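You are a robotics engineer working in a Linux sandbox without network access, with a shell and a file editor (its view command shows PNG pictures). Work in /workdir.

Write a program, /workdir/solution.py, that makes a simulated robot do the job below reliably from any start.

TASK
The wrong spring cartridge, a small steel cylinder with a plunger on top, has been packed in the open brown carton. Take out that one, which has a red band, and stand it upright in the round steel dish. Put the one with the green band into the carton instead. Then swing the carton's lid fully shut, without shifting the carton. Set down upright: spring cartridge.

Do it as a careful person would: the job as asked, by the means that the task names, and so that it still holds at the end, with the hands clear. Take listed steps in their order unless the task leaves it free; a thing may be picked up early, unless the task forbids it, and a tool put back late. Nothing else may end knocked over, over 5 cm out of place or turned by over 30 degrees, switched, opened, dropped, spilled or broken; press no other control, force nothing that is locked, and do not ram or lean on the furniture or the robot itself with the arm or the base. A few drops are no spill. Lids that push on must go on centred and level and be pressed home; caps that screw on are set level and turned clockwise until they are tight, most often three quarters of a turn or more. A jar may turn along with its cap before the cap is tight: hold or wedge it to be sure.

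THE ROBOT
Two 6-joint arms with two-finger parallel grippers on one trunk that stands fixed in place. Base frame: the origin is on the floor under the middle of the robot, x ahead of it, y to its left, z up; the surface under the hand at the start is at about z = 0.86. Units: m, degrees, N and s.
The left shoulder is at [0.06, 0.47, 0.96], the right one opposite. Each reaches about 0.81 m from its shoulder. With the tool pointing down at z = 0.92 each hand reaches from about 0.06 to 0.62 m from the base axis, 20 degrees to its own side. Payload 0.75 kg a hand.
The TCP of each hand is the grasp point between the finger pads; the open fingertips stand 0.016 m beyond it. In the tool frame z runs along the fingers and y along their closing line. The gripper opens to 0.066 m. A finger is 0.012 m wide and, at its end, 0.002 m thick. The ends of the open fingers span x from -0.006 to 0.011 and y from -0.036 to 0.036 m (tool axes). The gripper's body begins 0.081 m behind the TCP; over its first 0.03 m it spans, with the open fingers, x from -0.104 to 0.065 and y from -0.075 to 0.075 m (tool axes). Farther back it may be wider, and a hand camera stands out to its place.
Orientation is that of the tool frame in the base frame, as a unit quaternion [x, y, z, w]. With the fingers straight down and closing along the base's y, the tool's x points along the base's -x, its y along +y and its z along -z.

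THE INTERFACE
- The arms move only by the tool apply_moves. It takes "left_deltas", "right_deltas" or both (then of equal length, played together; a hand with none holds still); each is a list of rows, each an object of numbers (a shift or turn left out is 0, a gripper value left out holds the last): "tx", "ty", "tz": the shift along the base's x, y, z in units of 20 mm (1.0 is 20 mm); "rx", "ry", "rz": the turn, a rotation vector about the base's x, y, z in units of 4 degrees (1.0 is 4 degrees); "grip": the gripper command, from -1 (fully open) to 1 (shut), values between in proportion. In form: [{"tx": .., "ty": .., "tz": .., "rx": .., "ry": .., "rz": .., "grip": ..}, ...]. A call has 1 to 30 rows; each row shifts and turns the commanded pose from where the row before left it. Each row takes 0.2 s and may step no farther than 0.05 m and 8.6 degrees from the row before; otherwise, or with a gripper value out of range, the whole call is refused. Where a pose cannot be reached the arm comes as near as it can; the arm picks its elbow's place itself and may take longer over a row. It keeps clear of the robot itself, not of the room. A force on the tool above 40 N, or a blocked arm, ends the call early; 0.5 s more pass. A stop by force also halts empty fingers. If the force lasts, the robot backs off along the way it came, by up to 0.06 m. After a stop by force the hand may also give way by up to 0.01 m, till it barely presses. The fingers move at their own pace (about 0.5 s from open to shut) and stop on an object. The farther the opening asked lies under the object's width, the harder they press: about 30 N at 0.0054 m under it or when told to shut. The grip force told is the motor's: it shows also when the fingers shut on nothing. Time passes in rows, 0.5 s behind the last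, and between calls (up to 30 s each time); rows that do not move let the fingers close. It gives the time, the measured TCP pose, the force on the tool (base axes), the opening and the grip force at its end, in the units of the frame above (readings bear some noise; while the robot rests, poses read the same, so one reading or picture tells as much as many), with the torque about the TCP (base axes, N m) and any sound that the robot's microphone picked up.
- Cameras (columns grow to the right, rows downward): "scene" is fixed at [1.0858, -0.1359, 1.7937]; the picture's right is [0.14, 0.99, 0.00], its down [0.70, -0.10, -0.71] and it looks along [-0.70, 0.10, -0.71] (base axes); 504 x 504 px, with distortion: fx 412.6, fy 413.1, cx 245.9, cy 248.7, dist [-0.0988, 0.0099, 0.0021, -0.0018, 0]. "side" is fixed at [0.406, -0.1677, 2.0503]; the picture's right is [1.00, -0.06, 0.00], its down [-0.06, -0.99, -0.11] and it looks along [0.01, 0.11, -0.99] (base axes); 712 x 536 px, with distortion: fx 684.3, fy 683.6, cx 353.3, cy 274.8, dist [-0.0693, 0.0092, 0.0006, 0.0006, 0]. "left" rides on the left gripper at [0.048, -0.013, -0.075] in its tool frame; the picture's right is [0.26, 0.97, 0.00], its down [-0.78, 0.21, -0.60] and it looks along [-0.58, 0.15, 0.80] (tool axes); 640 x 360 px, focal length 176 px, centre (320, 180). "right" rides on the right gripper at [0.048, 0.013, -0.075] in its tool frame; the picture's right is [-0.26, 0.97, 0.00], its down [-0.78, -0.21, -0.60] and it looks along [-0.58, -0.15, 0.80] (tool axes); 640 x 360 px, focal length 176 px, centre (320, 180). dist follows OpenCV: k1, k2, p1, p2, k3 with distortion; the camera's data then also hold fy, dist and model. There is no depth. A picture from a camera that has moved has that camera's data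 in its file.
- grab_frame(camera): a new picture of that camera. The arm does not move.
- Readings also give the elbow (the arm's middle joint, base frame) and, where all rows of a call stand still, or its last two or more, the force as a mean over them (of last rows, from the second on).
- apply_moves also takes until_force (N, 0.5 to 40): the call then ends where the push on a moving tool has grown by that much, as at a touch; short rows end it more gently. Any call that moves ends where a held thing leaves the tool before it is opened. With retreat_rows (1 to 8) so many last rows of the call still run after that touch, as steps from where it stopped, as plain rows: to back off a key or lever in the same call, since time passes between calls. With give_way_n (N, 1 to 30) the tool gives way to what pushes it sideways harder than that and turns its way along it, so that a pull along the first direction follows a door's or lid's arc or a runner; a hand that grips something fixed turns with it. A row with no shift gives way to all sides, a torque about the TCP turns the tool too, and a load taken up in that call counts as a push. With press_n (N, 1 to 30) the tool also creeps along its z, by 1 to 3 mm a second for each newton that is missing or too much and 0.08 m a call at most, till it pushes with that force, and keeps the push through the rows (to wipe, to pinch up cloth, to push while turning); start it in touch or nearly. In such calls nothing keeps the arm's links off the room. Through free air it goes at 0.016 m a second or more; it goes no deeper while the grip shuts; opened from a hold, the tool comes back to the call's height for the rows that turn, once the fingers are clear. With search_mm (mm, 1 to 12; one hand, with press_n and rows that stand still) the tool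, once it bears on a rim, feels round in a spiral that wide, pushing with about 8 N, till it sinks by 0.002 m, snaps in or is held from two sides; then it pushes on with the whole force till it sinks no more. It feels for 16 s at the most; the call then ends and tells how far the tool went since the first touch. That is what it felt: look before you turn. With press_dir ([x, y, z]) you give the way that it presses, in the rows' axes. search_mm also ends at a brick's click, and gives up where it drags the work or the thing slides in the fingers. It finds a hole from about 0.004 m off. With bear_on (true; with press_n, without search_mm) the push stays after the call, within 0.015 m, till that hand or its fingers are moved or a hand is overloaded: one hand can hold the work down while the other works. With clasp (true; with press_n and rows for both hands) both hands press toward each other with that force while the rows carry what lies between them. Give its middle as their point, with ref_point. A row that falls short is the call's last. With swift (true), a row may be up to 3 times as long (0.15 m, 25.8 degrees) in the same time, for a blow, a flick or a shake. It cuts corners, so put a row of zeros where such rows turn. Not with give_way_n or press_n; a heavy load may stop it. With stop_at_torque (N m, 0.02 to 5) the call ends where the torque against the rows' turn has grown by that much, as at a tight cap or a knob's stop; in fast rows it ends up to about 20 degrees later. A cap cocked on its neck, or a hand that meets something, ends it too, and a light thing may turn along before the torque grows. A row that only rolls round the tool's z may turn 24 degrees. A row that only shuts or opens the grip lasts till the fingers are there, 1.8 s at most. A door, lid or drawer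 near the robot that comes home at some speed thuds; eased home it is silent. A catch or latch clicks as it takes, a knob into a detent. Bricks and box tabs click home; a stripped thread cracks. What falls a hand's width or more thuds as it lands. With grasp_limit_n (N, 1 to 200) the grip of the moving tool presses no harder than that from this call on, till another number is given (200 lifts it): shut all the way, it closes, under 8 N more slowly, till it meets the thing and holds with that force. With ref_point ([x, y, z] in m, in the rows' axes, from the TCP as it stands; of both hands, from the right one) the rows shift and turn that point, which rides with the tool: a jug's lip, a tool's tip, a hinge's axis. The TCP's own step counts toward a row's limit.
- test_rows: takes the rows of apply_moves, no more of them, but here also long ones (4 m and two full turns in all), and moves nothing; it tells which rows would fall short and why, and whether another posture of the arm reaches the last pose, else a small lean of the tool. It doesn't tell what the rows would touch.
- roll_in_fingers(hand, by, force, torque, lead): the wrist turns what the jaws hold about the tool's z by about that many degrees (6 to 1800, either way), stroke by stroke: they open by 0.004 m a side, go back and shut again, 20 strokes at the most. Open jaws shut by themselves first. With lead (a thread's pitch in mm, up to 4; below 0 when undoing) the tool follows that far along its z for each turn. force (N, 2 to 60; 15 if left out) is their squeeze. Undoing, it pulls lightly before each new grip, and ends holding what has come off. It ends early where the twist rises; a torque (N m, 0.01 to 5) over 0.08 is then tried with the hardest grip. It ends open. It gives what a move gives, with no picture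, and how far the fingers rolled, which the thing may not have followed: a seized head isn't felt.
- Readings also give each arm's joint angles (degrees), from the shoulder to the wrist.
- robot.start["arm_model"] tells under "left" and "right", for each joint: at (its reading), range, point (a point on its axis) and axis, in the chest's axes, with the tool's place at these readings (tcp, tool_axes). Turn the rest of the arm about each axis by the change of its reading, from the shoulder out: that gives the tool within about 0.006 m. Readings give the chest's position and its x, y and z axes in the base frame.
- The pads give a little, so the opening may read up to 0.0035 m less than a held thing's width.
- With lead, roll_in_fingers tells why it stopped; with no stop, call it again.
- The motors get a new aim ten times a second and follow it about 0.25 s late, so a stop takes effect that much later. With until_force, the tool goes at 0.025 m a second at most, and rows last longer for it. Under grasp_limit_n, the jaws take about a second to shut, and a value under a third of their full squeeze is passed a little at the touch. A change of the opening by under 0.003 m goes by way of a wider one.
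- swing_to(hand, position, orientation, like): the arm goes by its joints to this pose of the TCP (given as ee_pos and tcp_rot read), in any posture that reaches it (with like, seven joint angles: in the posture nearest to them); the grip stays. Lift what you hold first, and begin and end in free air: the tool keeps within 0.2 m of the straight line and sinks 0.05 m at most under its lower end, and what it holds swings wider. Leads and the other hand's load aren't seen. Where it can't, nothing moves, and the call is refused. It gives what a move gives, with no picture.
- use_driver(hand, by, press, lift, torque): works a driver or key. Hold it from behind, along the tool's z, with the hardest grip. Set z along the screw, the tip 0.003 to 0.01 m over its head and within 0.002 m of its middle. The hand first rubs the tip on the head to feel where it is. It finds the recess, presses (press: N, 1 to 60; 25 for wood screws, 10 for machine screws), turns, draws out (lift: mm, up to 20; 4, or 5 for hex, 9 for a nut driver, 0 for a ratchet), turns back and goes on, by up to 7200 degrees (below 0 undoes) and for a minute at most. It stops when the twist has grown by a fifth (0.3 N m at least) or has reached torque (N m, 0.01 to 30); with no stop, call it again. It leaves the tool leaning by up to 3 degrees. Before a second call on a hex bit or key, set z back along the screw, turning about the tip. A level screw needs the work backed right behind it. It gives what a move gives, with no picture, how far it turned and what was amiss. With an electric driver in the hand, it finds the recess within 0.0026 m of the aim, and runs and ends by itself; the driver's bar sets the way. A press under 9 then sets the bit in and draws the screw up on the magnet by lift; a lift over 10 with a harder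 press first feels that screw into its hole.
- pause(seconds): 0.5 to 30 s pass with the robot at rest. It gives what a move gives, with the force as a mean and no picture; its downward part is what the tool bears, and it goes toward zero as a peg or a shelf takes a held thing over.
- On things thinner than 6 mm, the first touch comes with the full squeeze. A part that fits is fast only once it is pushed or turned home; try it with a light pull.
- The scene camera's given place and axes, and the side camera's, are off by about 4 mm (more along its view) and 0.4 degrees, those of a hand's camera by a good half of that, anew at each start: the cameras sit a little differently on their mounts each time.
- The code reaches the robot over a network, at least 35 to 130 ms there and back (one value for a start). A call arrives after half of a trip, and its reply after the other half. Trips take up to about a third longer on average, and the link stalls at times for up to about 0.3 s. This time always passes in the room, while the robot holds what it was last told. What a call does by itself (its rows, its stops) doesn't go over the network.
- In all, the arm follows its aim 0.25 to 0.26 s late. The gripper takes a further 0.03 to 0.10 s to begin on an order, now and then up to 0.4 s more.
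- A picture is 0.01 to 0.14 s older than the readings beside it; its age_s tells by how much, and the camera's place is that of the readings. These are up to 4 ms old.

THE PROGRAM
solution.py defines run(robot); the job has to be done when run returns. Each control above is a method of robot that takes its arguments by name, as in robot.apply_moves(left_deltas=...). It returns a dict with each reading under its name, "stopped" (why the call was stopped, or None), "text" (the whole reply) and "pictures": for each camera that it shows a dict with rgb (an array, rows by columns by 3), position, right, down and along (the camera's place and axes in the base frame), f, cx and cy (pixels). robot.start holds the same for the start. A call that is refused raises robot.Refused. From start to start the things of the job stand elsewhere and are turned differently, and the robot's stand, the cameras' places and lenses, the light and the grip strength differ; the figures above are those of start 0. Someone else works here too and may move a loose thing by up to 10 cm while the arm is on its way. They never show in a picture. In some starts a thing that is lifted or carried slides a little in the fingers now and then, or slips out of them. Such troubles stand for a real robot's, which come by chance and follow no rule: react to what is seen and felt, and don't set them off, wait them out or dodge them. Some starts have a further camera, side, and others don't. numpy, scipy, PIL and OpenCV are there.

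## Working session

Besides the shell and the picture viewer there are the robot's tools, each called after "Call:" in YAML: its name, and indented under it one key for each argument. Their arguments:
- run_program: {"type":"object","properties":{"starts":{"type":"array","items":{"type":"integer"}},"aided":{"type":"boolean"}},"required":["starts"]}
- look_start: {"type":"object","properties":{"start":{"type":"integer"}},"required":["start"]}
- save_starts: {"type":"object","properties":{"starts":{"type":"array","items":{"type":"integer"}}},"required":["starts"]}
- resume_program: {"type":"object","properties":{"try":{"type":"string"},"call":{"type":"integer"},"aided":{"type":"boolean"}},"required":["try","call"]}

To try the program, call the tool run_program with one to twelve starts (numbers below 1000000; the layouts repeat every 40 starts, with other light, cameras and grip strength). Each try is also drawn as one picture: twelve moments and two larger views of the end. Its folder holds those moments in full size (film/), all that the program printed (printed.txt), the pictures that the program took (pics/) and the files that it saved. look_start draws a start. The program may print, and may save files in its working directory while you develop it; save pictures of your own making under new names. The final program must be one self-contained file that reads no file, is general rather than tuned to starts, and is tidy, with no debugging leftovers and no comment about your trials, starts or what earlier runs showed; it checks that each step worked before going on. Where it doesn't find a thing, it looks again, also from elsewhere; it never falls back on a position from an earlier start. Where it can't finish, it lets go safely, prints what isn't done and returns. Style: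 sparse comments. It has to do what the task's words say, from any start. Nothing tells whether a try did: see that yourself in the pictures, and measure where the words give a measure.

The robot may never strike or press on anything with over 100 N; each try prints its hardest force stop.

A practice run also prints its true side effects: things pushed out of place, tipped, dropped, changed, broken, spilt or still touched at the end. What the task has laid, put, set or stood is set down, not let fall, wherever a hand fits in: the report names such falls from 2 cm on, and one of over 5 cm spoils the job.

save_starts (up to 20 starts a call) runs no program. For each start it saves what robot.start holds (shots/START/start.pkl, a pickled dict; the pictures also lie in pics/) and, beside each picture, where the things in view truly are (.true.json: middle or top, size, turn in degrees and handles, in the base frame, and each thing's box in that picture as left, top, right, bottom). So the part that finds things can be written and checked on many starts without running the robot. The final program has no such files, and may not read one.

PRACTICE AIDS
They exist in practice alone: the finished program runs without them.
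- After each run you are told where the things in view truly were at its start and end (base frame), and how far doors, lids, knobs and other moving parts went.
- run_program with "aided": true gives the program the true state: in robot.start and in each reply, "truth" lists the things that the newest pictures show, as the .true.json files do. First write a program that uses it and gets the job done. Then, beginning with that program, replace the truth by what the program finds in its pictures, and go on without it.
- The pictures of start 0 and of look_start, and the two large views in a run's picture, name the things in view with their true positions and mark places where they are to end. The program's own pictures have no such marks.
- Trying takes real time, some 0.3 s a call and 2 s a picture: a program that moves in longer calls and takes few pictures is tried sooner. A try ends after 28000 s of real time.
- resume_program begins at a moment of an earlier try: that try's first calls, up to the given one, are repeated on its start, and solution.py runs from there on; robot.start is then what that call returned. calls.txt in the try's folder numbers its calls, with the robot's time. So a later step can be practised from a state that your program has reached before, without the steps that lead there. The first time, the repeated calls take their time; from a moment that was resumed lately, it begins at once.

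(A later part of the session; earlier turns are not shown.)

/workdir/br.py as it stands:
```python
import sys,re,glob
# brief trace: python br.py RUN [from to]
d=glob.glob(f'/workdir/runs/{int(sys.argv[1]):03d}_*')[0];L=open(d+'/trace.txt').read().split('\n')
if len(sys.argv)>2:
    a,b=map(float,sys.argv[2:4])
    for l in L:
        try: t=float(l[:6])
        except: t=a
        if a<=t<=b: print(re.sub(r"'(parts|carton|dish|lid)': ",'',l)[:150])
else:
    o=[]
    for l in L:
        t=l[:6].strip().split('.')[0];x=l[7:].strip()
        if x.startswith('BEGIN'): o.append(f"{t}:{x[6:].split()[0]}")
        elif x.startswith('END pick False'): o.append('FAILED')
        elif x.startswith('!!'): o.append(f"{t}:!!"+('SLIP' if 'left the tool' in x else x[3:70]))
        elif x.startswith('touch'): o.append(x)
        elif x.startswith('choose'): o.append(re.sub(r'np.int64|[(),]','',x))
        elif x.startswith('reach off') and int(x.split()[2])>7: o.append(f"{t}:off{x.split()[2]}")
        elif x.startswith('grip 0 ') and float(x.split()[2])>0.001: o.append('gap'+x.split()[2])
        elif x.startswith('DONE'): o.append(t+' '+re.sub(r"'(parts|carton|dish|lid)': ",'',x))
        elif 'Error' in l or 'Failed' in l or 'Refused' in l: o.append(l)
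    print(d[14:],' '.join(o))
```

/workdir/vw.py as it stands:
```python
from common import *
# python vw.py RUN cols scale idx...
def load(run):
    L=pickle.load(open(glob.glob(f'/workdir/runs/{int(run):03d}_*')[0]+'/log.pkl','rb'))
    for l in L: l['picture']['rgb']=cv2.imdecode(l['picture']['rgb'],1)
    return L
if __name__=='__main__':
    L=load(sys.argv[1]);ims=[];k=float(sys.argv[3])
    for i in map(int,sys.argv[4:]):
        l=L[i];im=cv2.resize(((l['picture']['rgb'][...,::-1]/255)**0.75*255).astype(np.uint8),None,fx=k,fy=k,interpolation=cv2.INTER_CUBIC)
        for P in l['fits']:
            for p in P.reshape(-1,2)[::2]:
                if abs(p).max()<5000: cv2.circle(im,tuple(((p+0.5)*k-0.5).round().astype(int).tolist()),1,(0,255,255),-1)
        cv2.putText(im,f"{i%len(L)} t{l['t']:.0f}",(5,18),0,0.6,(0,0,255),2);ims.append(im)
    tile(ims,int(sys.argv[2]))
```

Call:
run_program:
  starts: [0,4,6]
  aided: true

```text
start 0: the program ran to its end; ended at 143 s after 104 calls; force stops 0; side effects: carton was pushed out of place; picture: runs/011_start0/film.png
truly, at the start (base frame, m): spring cartridge middle [0.5, -0.099, 0.876], turned -90.0 degrees; dish top [0.494, -0.302, 0.874], turned -1.0 degrees; spring cartridge middle [0.364, -0.324, 0.873], turned -138.0 degrees; parts carton middle [0.5, -0.1, 0.916], turned 0.0 degrees; carton lid middle [0.5, 0.011, 1.054], turned to 110.1 degrees (shut 0.0, open 175.0); cartridge plunger middle [0.364, -0.324, 0.892], slid to -0.0 (shut 0.0, open 0.009); steel parts dish middle [0.494, -0.302, 0.881], turned -1.0 degrees; tare key middle [0.57, 0.396, 0.888], slid to -0.0 (shut 0.0, open 0.002); sample key middle [0.57, 0.37, 0.888], slid to -0.0 (shut 0.0, open 0.002);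 tester power switch middle [0.578, 0.57, 0.895], turned to -35.0 degrees (shut -35.0, open 35.0); gauge zero key middle [0.629, 0.235, 0.985], slid to -0.0 (shut 0.0, open 0.002); gauge spindle middle [0.639, 0.235, 0.998], slid to -0.0 (shut 0.0, open 0.03)
truly, at the end (base frame, m): spring cartridge middle [0.497, -0.302, 0.887], turned -89.0 degrees; dish top [0.494, -0.302, 0.874], turned -1.0 degrees; spring cartridge middle [0.364, -0.324, 0.873], turned -138.0 degrees; parts carton middle [0.414, 0.035, 0.916], turned -49.0 degrees; carton lid middle [0.532, 0.137, 1.018], turned to 149.6 degrees (shut 0.0, open 175.0); cartridge plunger middle [0.497, -0.302, 0.906], slid to -0.0 (shut 0.0, open 0.009); steel parts dish middle [0.494, -0.302, 0.881], turned -1.0 degrees; cartridge plunger middle [0.364, -0.324, 0.892], slid to -0.0 (shut 0.0, open 0.009); short adjusting bolt middle [0.69, -0.34, 0.863], turned -112.0 degrees; long adjusting screw middle [0.708, -0.306, 0.866], turned -33.0 degrees; bagged timing belt middle [0.666, -0.408, 0.867], turned -11.0 degrees; short adjusting bolt middle [0.708, -0.314, 0.864], turned -25.0 degrees; hex spring post middle [0.696, -0.346, 0.863], turned -109.0 degrees; socket screw middle [0.702, -0.34, 0.865], turned 71.0 degrees; socket screw middle [0.705, -0.328, 0.862], turned 113.0 degrees; socket screw middle [0.707, -0.352, 0.862], turned 83.0 degrees
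truly, parts that move: carton lid turns from 0 (shut) to 175 (open) degrees: 110.1 at the start, 110.1 to 149.6 on the way, 149.6 at the end; cartridge plunger slides from 0 (shut) to 9 (open) mm: -0 at the start, -0 to -0 on the way, -0 at the end; tare key slides from 0 (shut) to 2 (open) mm: -0 at the start, -0 to -0 on the way, -0 at the end; sample key slides from 0 (shut) to 2 (open) mm: -0 at the start, -0 to -0 on the way, -0 at the end; tester power switch turns from -35 (shut) to 35 (open) degrees: -35 at the start, -35 to -35 on the way, -35 at the end; gauge zero key slides from 0 (shut) to 2 (open) mm: -0 at the start, -0 to -0 on the way, -0 at the end; gauge spindle slides from 0 (shut) to 30 (open) mm: -0 at the start, -0 to -0 on the way, -0 at the end; carton tuck flap turns from -4 (shut) to 35 (open) degrees: -4 at the start, -4 to -4 on the way, -4 at the end
 r = f(*a, **k)
  File "solution.py", line 903, in deliver
    part = self.locate(colour)
  File "solution.py", line 1019, in g
    r = f(*a, **k)
  File "solution.py", line 787, in locate
    raise Failed(f"the {colour} cartridge can't be found")
<run_path>.Failed: the red cartridge can't be found

start 4: the program ran to its end; ended at 274 s after 212 calls; force stops 0; side effects: none; picture: runs/011_start4/film.png
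truly, at the start (base frame, m): spring cartridge middle [0.45, 0.001, 0.876], turned -90.0 degrees; dish top [0.444, -0.221, 0.874], turned 71.0 degrees; spring cartridge middle [0.297, -0.122, 0.873], turned 32.0 degrees; parts carton middle [0.45, 0.0, 0.916], turned 0.0 degrees; carton lid middle [0.45, 0.111, 1.054], turned to 110.1 degrees (shut 0.0, open 175.0); sample key middle [0.52, 0.47, 0.888], slid to -0.0 (shut 0.0, open 0.002); gauge zero key middle [0.579, 0.335, 0.985], slid to -0.0 (shut 0.0, open 0.002); gauge spindle middle [0.589, 0.335, 0.998], slid to -0.0 (shut 0.0, open 0.03); lifting lever middle [0.579, 0.271, 1.044], turned to 0.0 degrees (shut 0.0, open 30.0); carton tuck flap middle [0.45, 0.127, 1.128], turned to -4.0 degrees (shut -4.0, open 35.0); tester power switch middle [0.528, 0.67, 0.895], turned to -35.0 degrees (shut -35.0, open 35.0); steel parts dish middle [0.444, -0.221, 0.881], turned 71.0 degrees; counting scale middle [0.61, 0.52, 0.886], turned -90.0 degrees; height gauge middle [0.615, 0.335, 0.967], turned -90.0 degrees; cartridge plunger middle [0.297, -0.122, 0.892], slid to -0.0 (shut 0.0, open 0.009); bagged timing belt middle [0.627, -0.508, 0.865], turned 6.0 degrees
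truly, at the end (base frame, m): spring cartridge middle [0.445, -0.222, 0.887], turned -90.0 degrees; dish top [0.444, -0.221, 0.874], turned 71.0 degrees; spring cartridge middle [0.447, 0.003, 0.876], turned 20.0 degrees; parts carton middle [0.449, -0.001, 0.916], turned 0.0 degrees; carton lid middle [0.449, -0.002, 0.972], turned to -0.0 degrees (shut 0.0, open 175.0); sample key middle [0.52, 0.47, 0.888], slid to -0.0 (shut 0.0, open 0.002); gauge zero key middle [0.579, 0.335, 0.985], slid to -0.0 (shut 0.0, open 0.002); gauge spindle middle [0.589, 0.335, 0.998], slid to -0.0 (shut 0.0, open 0.03); lifting lever middle [0.579, 0.271, 1.044], turned to 0.0 degrees (shut 0.0, open 30.0); cartridge plunger middle [0.445, -0.222, 0.906], slid to -0.0 (shut 0.0, open 0.009); steel parts dish middle [0.444, -0.221, 0.881], turned 71.0 degrees; tester power switch middle [0.528, 0.67, 0.895], turned to -35.0 degrees (shut -35.0, open 35.0); counting scale middle [0.61, 0.52, 0.886], turned -90.0 degrees; height gauge middle [0.615, 0.335, 0.967], turned -90.0 degrees; bagged timing belt middle [0.627, -0.508, 0.865], turned 6.0 degrees; bagged timing belt middle [0.62, -0.38, 0.865], turned 16.0 degrees
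truly, parts that move: carton lid turns from 0 (shut) to 175 (open) degrees: 110.1 at the start, -0 to 110.2 on the way, -0 at the end; sample key slides from 0 (shut) to 2 (open) mm: -0 at the start, -0 to -0 on the way, -0 at the end; gauge zero key slides from 0 (shut) to 2 (open) mm: -0 at the start, -0 to -0 on the way, -0 at the end; gauge spindle slides from 0 (shut) to 30 (open) mm: -0 at the start, -0 to -0 on the way, -0 at the end; lifting lever turns from 0 (shut) to 30 (open) degrees: 0 at the start, 0 to 0 on the way, 0 at the end; carton tuck flap turns from -4 (shut) to 35 (open) degrees: -4 at the start, -4 to 0.8 on the way, -0.6 at the end; tester power switch turns from -35 (shut) to 35 (open) degrees: -35 at the start, -35 to -35 on the way, -35 at the end; cartridge plunger slides from 0 (shut) to 9 (open) mm: -0 at the start, -0 to -0 on the way, -0 at the end

start 6: the program ran to its end; ended at 91 s after 71 calls; force stops 0; side effects: spring cartridge tipped; spring cartridge was dropped, not set down; spring cartridge was let fall 10 cm into its place; picture: runs/011_start6/film.png
truly, at the start (base frame, m): spring cartridge middle [0.45, -0.049, 0.876], turned -90.0 degrees; dish top [0.421, -0.332, 0.874], turned -159.0 degrees; spring cartridge middle [0.282, -0.134, 0.873], turned 150.0 degrees; parts carton middle [0.45, -0.05, 0.916], turned 0.0 degrees; carton lid middle [0.45, 0.061, 1.054], turned to 110.1 degrees (shut 0.0, open 175.0); steel parts dish middle [0.421, -0.332, 0.881], turned -159.0 degrees; tare key middle [0.52, 0.446, 0.888], slid to -0.0 (shut 0.0, open 0.002); sample key middle [0.52, 0.42, 0.888], slid to -0.0 (shut 0.0, open 0.002); gauge zero key middle [0.579, 0.285, 0.985], slid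 to -0.0 (shut 0.0, open 0.002); gauge spindle middle [0.589, 0.285, 0.998], slid to -0.0 (shut 0.0, open 0.03); tester power switch middle [0.528, 0.62, 0.895], turned to -35.0 degrees (shut -35.0, open 35.0); lifting lever middle [0.579, 0.221, 1.044], turned to 0.0 degrees (shut 0.0, open 30.0); counting scale middle [0.61, 0.47, 0.886], turned -90.0 degrees; carton tuck flap middle [0.45, 0.077, 1.128], turned to -4.0 degrees (shut -4.0, open 35.0); cartridge plunger middle [0.282, -0.134, 0.892], slid to -0.0 (shut 0.0, open 0.009); bagged timing belt middle [0.62, -0.43, 0.865], turned 16.0 degrees
truly, at the end (base frame, m): spring cartridge middle [0.433, -0.319, 0.886], turned -46.0 degrees; dish top [0.421, -0.332, 0.874], turned -159.0 degrees; spring cartridge middle [0.282, -0.134, 0.873], turned 150.0 degrees; parts carton middle [0.45, -0.05, 0.916], turned 0.0 degrees; carton lid middle [0.45, 0.061, 1.054], turned to 110.1 degrees (shut 0.0, open 175.0); cartridge plunger middle [0.447, -0.306, 0.885], slid to -0.0 (shut 0.0, open 0.009); steel parts dish middle [0.421, -0.332, 0.881], turned -159.0 degrees; bagged timing belt middle [0.616, -0.358, 0.867], turned -11.0 degrees; bagged timing belt middle [0.62, -0.43, 0.865], turned 16.0 degrees; cartridge plunger middle [0.282, -0.134, 0.892], slid to -0.0 (shut 0.0, open 0.009); short adjusting bolt middle [0.64, -0.29, 0.863], turned -112.0 degrees; hex spring post middle [0.646, -0.296, 0.863], turned -109.0 degrees; socket screw middle [0.652, -0.29, 0.865], turned 71.0 degrees; socket screw middle [0.652, -0.299, 0.862], turned 82.0 degrees; socket screw middle [0.657, -0.302, 0.862], turned 83.0 degrees; bagged timing belt top middle [0.668, -0.364, 0.866], turned to 0.0 degrees (shut 0.0,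 open 70.0)
truly, parts that move: carton lid turns from 0 (shut) to 175 (open) degrees: 110.1 at the start, 110.1 to 110.1 on the way, 110.1 at the end; tare key slides from 0 (shut) to 2 (open) mm: -0 at the start, -0 to -0 on the way, -0 at the end; sample key slides from 0 (shut) to 2 (open) mm: -0 at the start, -0 to -0 on the way, -0 at the end; gauge zero key slides from 0 (shut) to 2 (open) mm: -0 at the start, -0 to -0 on the way, -0 at the end; gauge spindle slides from 0 (shut) to 30 (open) mm: -0 at the start, -0 to -0 on the way, -0 at the end; tester power switch turns from -35 (shut) to 35 (open) degrees: -35 at the start, -35 to -35 on the way, -35 at the end; lifting lever turns from 0 (shut) to 30 (open) degrees: 0 at the start, 0 to 0 on the way, 0 at the end; carton tuck flap turns from -4 (shut) to 35 (open) degrees: -4 at the start, -4 to -4 on the way, -4 at the end
 r = f(*a, **k)
  File "solution.py", line 903, in deliver
    part = self.locate(colour)
  File "solution.py", line 1019, in g
    r = f(*a, **k)
  File "solution.py", line 787, in locate
    raise Failed(f"the {colour} cartridge can't be found")
<run_path>.Failed: the red cartridge can't be found
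```

```bash
cd /workdir; for i in 11 12 13; do python br.py $i; done
```

```text
011_start6 0:find_vessels 0:deliver 0:locate choose 18 right -4 6:pick gap0.021 29:put 33:!!SLIP 33:locate choose 18 right 8 40:pick FAILED 66:locate     raise Failed(f"the {colour} cartridge can't be found") <run_path>.Failed: the red cartridge can't be found 90 DONE 71 {[([433, -319, 886], 95), ([282, -134, 873], 0)], [421, -332], [450, -50, 0.0], 110.1}Traceback (most recent call last):
  File "/workdir/br.py", line 3, in <module>
    d=glob.glob(f'/workdir/runs/{int(sys.argv[1]):03d}_*')[0];L=open(d+'/trace.txt').read().split('\n')
      ~~~~~~~~~~~~~~~~~~~~~~~~~~~~~~~~~~~~~~~~~~~~~~~~~~~~^^^
IndexError: list index out of range
Traceback (most recent call last):
  File "/workdir/br.py", line 3, in <module>
    d=glob.glob(f'/workdir/runs/{int(sys.argv[1]):03d}_*')[0];L=open(d+'/trace.txt').read().split('\n')
      ~~~~~~~~~~~~~~~~~~~~~~~~~~~~~~~~~~~~~~~~~~~~~~~~~~~~^^^
IndexError: list index out of range
```

```bash
cd /workdir; sed -i "s#d=glob.glob(f'/workdir/runs/{int(sys.argv\[1\]):03d}_\*')\[0\];#r,_,s=sys.argv[1].partition('_');d=sorted(glob.glob(f'/workdir/runs/{int(r):03d}_start{s or \"*\"}'))[0];#" br.py
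sed -i "s#glob.glob(f'/workdir/runs/{int(run):03d}_\*')\[0\]#glob.glob('/workdir/runs/%03d_start%s'%(int(run.split('_')[0]),(run+'_*').split('_')[1]))[0]#" vw.py
python br.py 11_0; python br.py 11_4; sed -n '14,26p' runs/011_start6/moves.txt | sed "s/'parts': //; s/, 'dish.*//; s/, 'carton.*//" | cut -c1-220; python br.py 11_0 60 125 | grep -v '#'
```

```text
011_start0 0:find_vessels 0:deliver 0:locate choose 17 right -4 7:pick gap0.0211 35:put touch -2 load [ 2  2 13] 60:locate choose 20 right 0 64:pick FAILED 85:locate     raise Failed(f"the {colour} cartridge can't be found") <run_path>.Failed: the red cartridge can't be found 142 DONE 104 {[([497, -302, 887], 0), ([364, -324, 873], 0)], [494, -302], [414, 35, -49.0], 149.6}
011_start4 0:find_vessels 0:deliver 0:locate choose 14 right -12 7:pick gap0.0214 39:put touch -2 load [ 2 -2 13] 63:locate choose 18 right -16 65:pick FAILED 86:locate 129:deliver 129:locate choose 15 right -12 133:pick gap0.0215 159:put touch -2 load [ 1 -3 13] 200:locate 204:swing_lid 228:press_lid 248:!!None ['heard: thud'] touch 3 load None 274 DONE 212 {[([445, -222, 887], 0), ([447, 3, 876], 0)], [444, -221], [449, -1, 0.0], -0.0}
22 33.3 right 2 [ 421 -335 1014] 0.0 24.2 [-10.6, -4.4, -4.2] [18.6, 5.2, 0.0, 92.4, 3.6, 82.1, 104.3] stopped in row 2 (right hand): the held thing left the tool; the commanded pose is now the measured one {[([433, -319
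24 35.3 right 4 [ 424 -362 1043] 0.0 24.3 [1.8, 0.5, -8.7] [11.6, 3.4, 0.0, 89.5, 9.4, 86.8, 97.4] None {[([433, -319, 886], 95), ([282, -134, 873], 0)]
25 36.5 right 3 [ 421 -363 1059] 0.0 25.0 [6.1, 1.6, -3.2] [11.2, 1.5, 0.0, 89.1, 10.0, 87.2, 97.1] None {[([433, -319, 886], 95), ([282, -134, 873], 0)]
29 40.7 right 11 [ 280 -167 1039] 0.0 23.9 [-6.4, -9.2, -4.2] [51.1, -2.7, 0.0, 97.9, 5.8, 76.3, 140.2] None {[([433, -319, 886], 95), ([282, -134, 873], 0)]
31 43.2 right 3 [ 280 -166 1039] 0.0462 0.0 [-5.3, -6.3, -2.6] [51.2, -2.7, 0.0, 97.8, 5.7, 76.1, 140.3] None {[([433, -319, 886], 95), ([282, -134, 873], 0)]
32 46.9 right 15 [ 280 -133 1020] 0.0462 0.1 [4.1, 5.0, 6.4] [60.1, 4.6, 0.0, 92.5, -6.5, 77.1, 67.2] None {[([433, -319, 886], 95), ([282, -134, 873], 0)]
34 48.4 right 3 [ 278 -136 1015] 0.0462 0.0 [6.7, 10.9, 4.1] [60.2, 4.6, 0.0, 93.5, -6.6, 76.9, 67.2] None {[([433, -319, 886], 95), ([282, -134, 873], 0)]
35 49.4 right 2 [ 276 -136 1021] 0.0462 0.0 [8.5, 13.4, 3.7] [60.4, 3.7, 0.0, 93.5, -6.9, 76.9, 67.5] None {[([433, -319, 886], 95), ([282, -134, 873], 0)]
36 51.0 right 5 [ 275 -139  984] 0.0462 0.1 [6.3, 9.7, 3.4] [60.5, 3.7, 0.0, 100.9, -7.3, 68.3, 68.2] None {[([433, -319, 886], 95), ([282, -134, 873], 0)]
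38 52.6 right 4 [ 276 -135  956] 0.0462 0.1 [0.1, 0.8, 5.8] [60.5, 5.6, 0.0, 104.0, -7.4, 62.9, 69.4] None {[([433, -319, 886], 95), ([282, -134, 873], 0)]
39 53.8 right 3 [ 276 -134  933] 0.0462 0.0 [0.7, 1.5, 6.2] [60.5, 7.9, 0.0, 105.4, -7.5, 60.4, 69.6] None {[([433, -319, 886], 95), ([282, -134, 873], 0)]
41 55.2 right 3 [ 278 -133  917] 0.0462 0.2 [0.7, 1.4, 6.6] [60.6, 9.8, 0.0, 106.1, -8.2, 58.2, 70.8] None {[([433, -319, 886], 95), ([282, -134, 873], 0)]
42 56.4 right 3 [ 277 -133  903] 0.0462 0.0 [1.1, 2.0, 5.7] [60.6, 10.7, 0.0, 107.8, -8.3, 55.3, 70.9] None {[([433, -319, 886], 95), ([282, -134, 873], 0)]
  60.3 END put 
  60.3 BEGIN locate ['red']
  60.3    route right [ 499 -330 1058][-89  -8   0] 3 20
  64.2    at [ 501 -330 1057] want [ 499 -330 1058][-89  -8   0] dz 1 E [-4.4 -0.1 -2. ] gap 0.046
  64.2    hand [-1  2  0] [ 0.2  0.2 -0. ] 0.79
  64.2    spots [([362, -328], 0.23), ([638, -355], 0.03), ([425, -331], 0.03)]
  64.2    cart [ 500 -303  892] moved [ 1 -2  2] axis [ 0.  2. 57.] fit 0.5 red -0.0
  64.2    cart [ 365 -327  875] moved [ 3  1 -1] axis [ 2.  1. 57.] fit 0.53 red -0.19
  64.2 END locate 
  64.2 choose 20 right (np.int64(0),)
  64.2 BEGIN pick ['red']
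  66.8 grip 0.046 0.046 [ 501 -330 1058]
  66.8    way [ 366 -329  889][-89   0   0] [ 366 -329 1024][-89   0   0] [20 20 20 20 20 20 20 20 20 20]
  66.8    route right [ 366 -329 1024][-89   0   0] 6 20
  69.9    at [ 364 -328 1024] want [ 366 -329 1024][-89   0   0] dz 1 E [-4.2  0.2 -2. ] gap 0.046
  69.9    cart [ 364 -322  884] moved [-2  5  8] axis [ 3.  3. 57.] fit 0.52 red 0.0
  69.9    way [ 363 -326  889][-89   0   0] [ 363 -326 1024][-89   0   0] [20 20 20 20 20 20 20 20 20 20]
  69.9    route right [ 363 -326 1024][-89   0   0] 2 20
  73.1    at [ 365 -324  983] want [ 363 -326  979][-89   0   0] dz 1 E [-4.2  0.2 -2. ] gap 0.046
  73.1    cart [ 364 -321  882] moved [1 3 6] axis [ 0.  5. 57.] fit 0.53 red 0.01
  75.2    at [ 363 -325  934] want [ 364 -324  934][-89   0   0] dz 1 E [-4.2  0.2 -2. ] gap 0.046
  75.2    cart [ 364 -323  877] moved [0 0 1] axis [-0.  4. 57.] fit 0.58 red -0.08
  79.0    at [ 365 -325  889] want [ 364 -325  889][-89   0   0] dz 1 E [-4.2  0.2 -2. ] gap 0.046
  79.0    cart [ 365 -323  875] moved [ 1  0 -1] axis [ 1.  3. 57.] fit 0.65 red -0.35
  85.5 END pick False
  85.5 BEGIN locate ['red']
  85.5    route right [ 492 -136 1044][-100  -12    0] 9 20
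  88.3    at [ 493 -138 1040] want [ 492 -136 1044][-100  -12    0] dz 1 E [-4.2  0.2 -2. ] gap 0.046
  88.3    hand [-4  0  0] [ 1.7 -0.6 -0.5] 0.73
  88.3    spots [([565, -101], 0.02), ([517, -116], 0.02), ([400, -26], 0.01)]
  88.3    cart [ 474 -114  878] moved [-25 -18  -1] axis [ 1.  1. 57.] fit 0.04 red 0.0
  88.3    spots [([542, -104], 0.23), ([346, -332], 0.11), ([514, 228], 0.09)]
  88.3    route right [ 522 -152 1038][-113  -16    0] 3 20
  93.6    at [ 523 -151 1036] want [ 522 -152 1038][-113  -16    0] dz 1 E [-2.5 -0.4 -2.5] gap 0.046
  93.6    hand [ 2 -3 -4] [1.2 0.8 0.2] 0.75
  93.6    spots [([567, -100], 0.02), ([516, -112], 0.01), ([402, -244], 0.0)]
  93.6    cart [ 548 -127  876] moved [  6 -23  -3] axis [-2.  2. 57.] fit 0.07 red 0.0
  93.6    route right [419 146 991][ 57  48 -12] 44 -3
 105.9    at [420 148 993] want [419 146 991][ 57  48 -12] dz -3 E [-1.3  0.4 -2.3] gap 0.0458
 105.9    spots [([638, 253], 0.13), ([611, 271], 0.07), ([488, 313], 0.04)]
 105.9    cart [527 239 898] moved [13 11 22] axis [16. 10. 54.] fit 0.18 red 0.01
 105.9    cart [629 261 863] moved [ -9   8 -13] axis [16. 11. 54.] fit 0.21 red -0.01
 105.9    route right [ 290 -499 1196][102  -8   0] 36 -2
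 115.1    spots [([358, -332], 0.22), ([462, -52], 0.12), ([414, -88], 0.11)]
 115.1    route right [ 450  -80 1043][66 12  0] 17 19
 120.0    at [ 450  -81 1042] want [ 450  -80 1043][66 12  0] dz -3 E [-1.3  0.4 -2.3] gap 0.046
 120.0    hand [17 34 -7] [-1.5  5.8 -4.4] 0.16
 120.0    spots [([361, -24], 0.18), ([400, -66], 0.15), ([343, 0], 0.13)]
 120.0    cart [439 -63 869] moved [-23 -11 -10] axis [  1. -12.  56.] fit 0.2 red -0.0
 120.0    cart [385 -18 872] moved [24  6 -4] axis [-4. -8. 56.] fit 0.09 red -0.0
 120.0    cart [417 -84 869] moved [ 17 -18 -10] axis [ 3. -8. 56.] fit 0.2 red -0.0
 120.0    cart [365  11 874] moved [22 11 -2] axis [ 1. -4. 57.] fit 0.11 red 0.0
 120.0    route right [ 411  -94 1046][67  4  0] 3 20
 124.2    at [ 412  -94 1044] want [ 411  -94 1046][67  4  0] dz -3 E [-1.3  0.4 -2.3] gap 0.046
 124.2    hand [ 13 -12   9] [  8.9  -3.7 -11.1] 0.16
 124.2    spots [([346, 18], 0.13), ([418, -87], 0.11), ([457, -54], 0.04)]
 124.2    cart [425 -82 873] moved [11  6 -6] axis [ 9. -8. 56.] fit 0.22 red -0.0
 124.2    cart [348  33 886] moved [ 2 15 10] axis [-6. -7. 56.] fit 0.17 red 0.01
 124.2    cart [425 -83 881] moved [7 4 2] axis [ 4. -9. 56.] fit 0.18 red 0.0
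 124.2    at [ 412  -94 1044] want [ 411  -94 1046][67  4  0] dz -3 E [-1.3  0.4 -2.3] gap 0.046
 124.2    spots [([346, 20], 0.12), ([418, -84], 0.11), ([494, -136], 0.02)]
 124.2    route right [ 326   -3 1043][50 12  0] 6 20
  File "solution.py", line 1061, in run
    _run(spy)
    ~~~~^^^^^
  File "solution.py", line 958, in run
    job.deliver('red', 'dish')
    ~~~~~~~~~~~^^^^^^^^^^^^^^^
  File "solution.py", line 1019, in g
    r = f(*a, **k)
  File "solution.py", line 903, in deliver
    part = self.locate(colour)
  File "solution.py", line 1019, in g
    r = f(*a, **k)
  File "solution.py", line 787, in locate
    raise Failed(f"the {colour} cartridge can't be found")
<run_path>.Failed: the red cartridge can't be found
```

View /workdir/runs/011_start0/film.png

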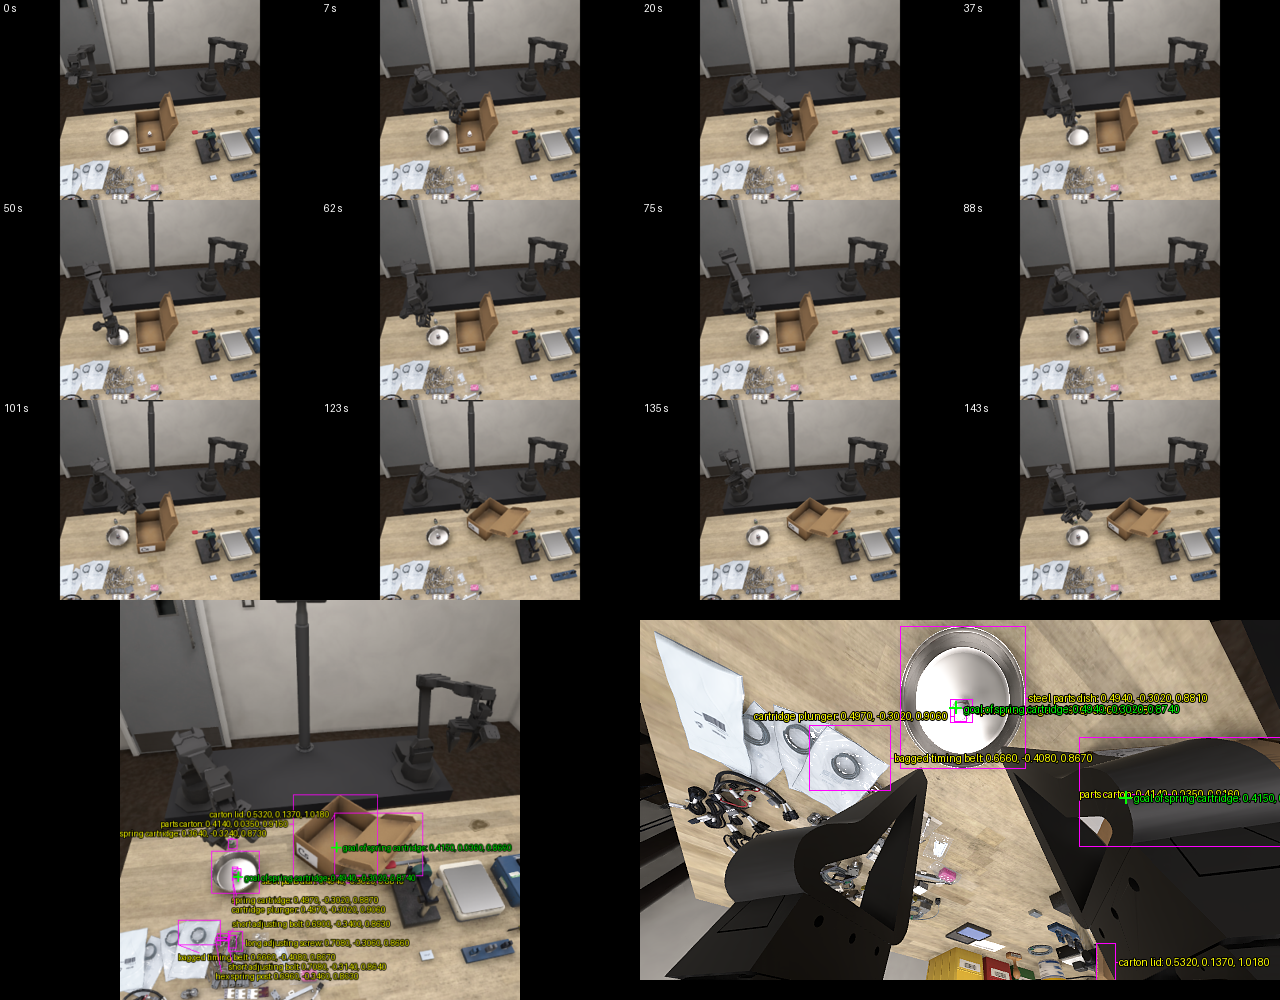

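```bash
cd /workdir; cat > mv.py <<'EOF'
import sys,re
a,b=map(float,sys.argv[2:4])
for l in open(f'/workdir/runs/{sys.argv[1].replace("_","_start").zfill(len(sys.argv[1])+5+3-len(sys.argv[1].split("_")[0]))}/moves.txt'):
    if a<=float(l.split()[1])<=b:
        l=re.sub(r"'(parts|carton|dish|lid)': ",'',l.strip());l=re.sub(r'\[[^\[\]]*,[^\[\]]*,[^\[\]]*,[^\[\]]*,[^\[\]]*\]','',l) if len(sys.argv)<5 else l
        print(re.sub('stopped.*?{','STOP {',l).replace('None','').replace(',','')[:190])
EOF
python mv.py 11_6 19 34; python br.py 11_6 28 33;python mv.py 11_4 224 256; python br.py 11_4 228 280 | grep '#'
```

```text
13 19.4 right 4 [448 -45 908] 0.046 0.1 [0.3 1.6 5.2]   {[([450 -49 876] 0) ([282 -134 873] 0)] [421 -332] [450 -50 0.0] 110.1}
14 20.5 right 3 [446 -49 885] 0.046 0.0 [5.7 5.8 4.6]   {[([450 -49 876] 0) ([282 -134 873] 0)] [421 -332] [450 -50 0.0] 110.1}
16 22.3 right 2 [446 -48 889] 0.046 0.0 [-6.1 -4.1 1.6]   {[([450 -49 876] 0) ([282 -134 873] 0)] [421 -332] [450 -50 0.0] 110.1}
18 24.5 right 3 [446 -48 889] 0.021 30.6 [-10.4 -8.7 0.1]   {[([448 -49 877] 0) ([282 -134 873] 0)] [421 -332] [450 -50 0.0] 110.1}
19 27.7 right 13 [452 -68 999] 0.021 31.5 [3.1 2.6 -7.3]   {[([455 -70 986] 7) ([282 -134 873] 0)] [421 -332] [450 -50 0.0] 110.1}
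20 29.1 right 4 [ 449  -70 1029] 0.021 30.7 [22.0 23.4 8.4]   {[([453 -71 1016] 9) ([282 -134 873] 0)] [421 -332] [450 -50 0.0] 110.1}
21 32.3 right 13 [ 423 -334 1010] 0.0 24.3 [16.0 6.7 3.0]   {[([433 -319 886] 95) ([282 -134 873] 0)] [421 -332] [450 -50 0.0] 110.1}
22 33.3 right 2 [ 421 -335 1014] 0.0 24.2 [-10.6 -4.4 -4.2]  STOP {[([433 -319 886] 95) ([282 -134 873] 0)] [421 -332] [450 -50 0.0] 110.1}
  29.1 END pick True
  29.1 BEGIN put ['red', 'dish']
  29.1    way [ 422 -336  903][-89  -4   0] [ 422 -336 1023][-89  -4   0] [20 20 20 20 20 20 20 20 20]
  29.1    route right [ 422 -336 1023][-89  -4   0] 12 20
  File "solution.py", line 1061, in run
    _run(spy)
    ~~~~^^^^^
  File "solution.py", line 958, in run
    job.deliver('red', 'dish')
    ~~~~~~~~~~~^^^^^^^^^^^^^^^
  File "solution.py", line 1019, in g
    r = f(*a, **k)
  File "solution.py", line 903, in deliver
    part = self.locate(colour)
  File "solution.py", line 1019, in g
    r = f(*a, **k)
  File "solution.py", line 787, in locate
    raise Failed(f"the {colour} cartridge can't be found")
<run_path>.Failed: the red cartridge can't be found


175 227.3 left 18 [ 382    4 1010] 0.0 16.1 [1.9 -2.3 5.9]   {[([445 -222 887] 0) ([448 5 876] 0)] [444 -221] [450 0 0.0] 3.9}
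176 228.7 left 4 [ 381   29 1067] 0.0 16.0 [0.6 -1.4 -8.4]   {[([445 -222 887] 0) ([448 5 876] 0)] [444 -221] [450 0 0.0] 3.9}
177 230.1 right 3 [ 304 -465 1155] 0.0 17.3 [-1.5 -0.3 -6.6]   {[([445 -222 887] 0) ([448 5 876] 0)] [444 -221] [450 0 0.0] 3.9}
178 234.3 left 18 [ 299  468 1158] 0.0 16.3 [-9.1 -1.2 -10.8]   {[([445 -222 887] 0) ([448 5 876] 0)] [444 -221] [450 0 0.0] 3.9}
179 237.8 right 15 [ 414 -149  972] 0.0 17.3 [-11.6 -11.3 -3.5]   {[([445 -222 887] 0) ([448 5 876] 0)] [444 -221] [450 0 0.0] 3.9}
181 239.5 right 5 [ 418 -174  992] 0.0 17.3 [15.1 8.7 1.3]   {[([445 -222 887] 0) ([448 5 876] 0)] [444 -221] [450 0 0.0] 3.9}
182 240.6 right 3 [ 417 -177 1004] 0.0 17.9 [9.0 5.1 -4.2]   {[([445 -222 887] 0) ([448 5 876] 0)] [444 -221] [450 0 0.0] 3.9}
184 243.5 right 11 [ 428  -62 1026] 0.0 17.3 [-18.7 -23.3 -11.2]   {[([445 -222 887] 0) ([448 5 876] 0)] [444 -221] [450 0 0.0] 3.9}
186 244.9 right 4 [ 428  -60 1016] 0.0 17.2 [8.3 9.7 8.0]   {[([445 -222 887] 0) ([448 5 876] 0)] [444 -221] [450 0 0.0] 3.9}
187 246.2 right 4 [ 428  -60 1006] 0.0 17.1 [10.0 11.5 7.3]   {[([445 -222 887] 0) ([448 5 876] 0)] [444 -221] [450 0 0.0] 3.9}
188 247.6 right 4 [428 -60 997] 0.0 17.2 [12.4 14.1 8.5]   {[([445 -222 887] 0) ([448 5 876] 0)] [444 -221] [450 0 0.0] 1.5}
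189 248.8 right 3 [428 -59 993] 0.0 17.6 [16.3 18.2 13.5]   {[([445 -222 887] 0) ([448 5 876] 0)] [444 -221] [450 0 0.0] -0.0}
190 249.7 right 2 [428 -59 993] 0.0 17.8 [15.1 16.8 14.2]   {[([445 -222 887] 0) ([448 5 876] 0)] [444 -221] [450 0 0.0] -0.0}
191 250.7 right 2 [428 -59 993] 0.0 17.2 [14.7 16.9 14.4]   {[([445 -222 887] 0) ([448 5 876] 0)] [444 -221] [450 0 0.0] -0.0}
192 251.7 right 2 [428 -59 993] 0.0 17.0 [14.8 16.3 15.4]   {[([445 -222 887] 0) ([448 5 876] 0)] [444 -221] [450 0 0.0] -0.0}
193 252.6 right 2 [428 -59 993] 0.0 17.4 [13.4 14.7 17.0]   {[([445 -222 887] 0) ([448 5 876] 0)] [444 -221] [450 0 0.0] -0.0}
194 253.6 right 2 [428 -60 994] 0.0 16.5 [14.6 15.0 18.4]   {[([445 -222 887] 0) ([448 5 876] 0)] [444 -221] [450 0 0.0] -0.0}
195 254.5 right 2 [428 -60 994] 0.0 17.5 [14.5 14.9 18.9]   {[([445 -222 887] 0) ([448 5 876] 0)] [444 -221] [450 0 0.0] -0.0}
196 255.5 right 2 [428 -60 994] 0.0 17.4 [13.3 13.8 20.9]   {[([445 -222 887] 0) ([448 5 876] 0)] [444 -221] [450 0 0.0] -0.0}
 237.8 #45 call 180 right {[([445, -222, 887], 0), ([448, 5, 876], 0)], [444, -221], [450, 0, 0.0], 3.9}
 240.6 #46 call 183 right {[([445, -222, 887], 0), ([448, 5, 876], 0)], [444, -221], [450, 0, 0.0], 3.9}
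 243.5 #47 call 185 right {[([445, -222, 887], 0), ([448, 5, 876], 0)], [444, -221], [450, 0, 0.0], 3.9}
 260.3 #48 call 202 right {[([445, -222, 887], 0), ([448, 5, 876], 0)], [444, -221], [450, 1, 0.0], -0.0}
 266.8 #49 call 207 right {[([445, -222, 887], 0), ([447, 3, 876], 0)], [444, -221], [449, -1, 0.0], -0.0}
 269.5 #50 call 210 right {[([445, -222, 887], 0), ([447, 3, 876], 0)], [444, -221], [449, -1, 0.0], -0.0}
```

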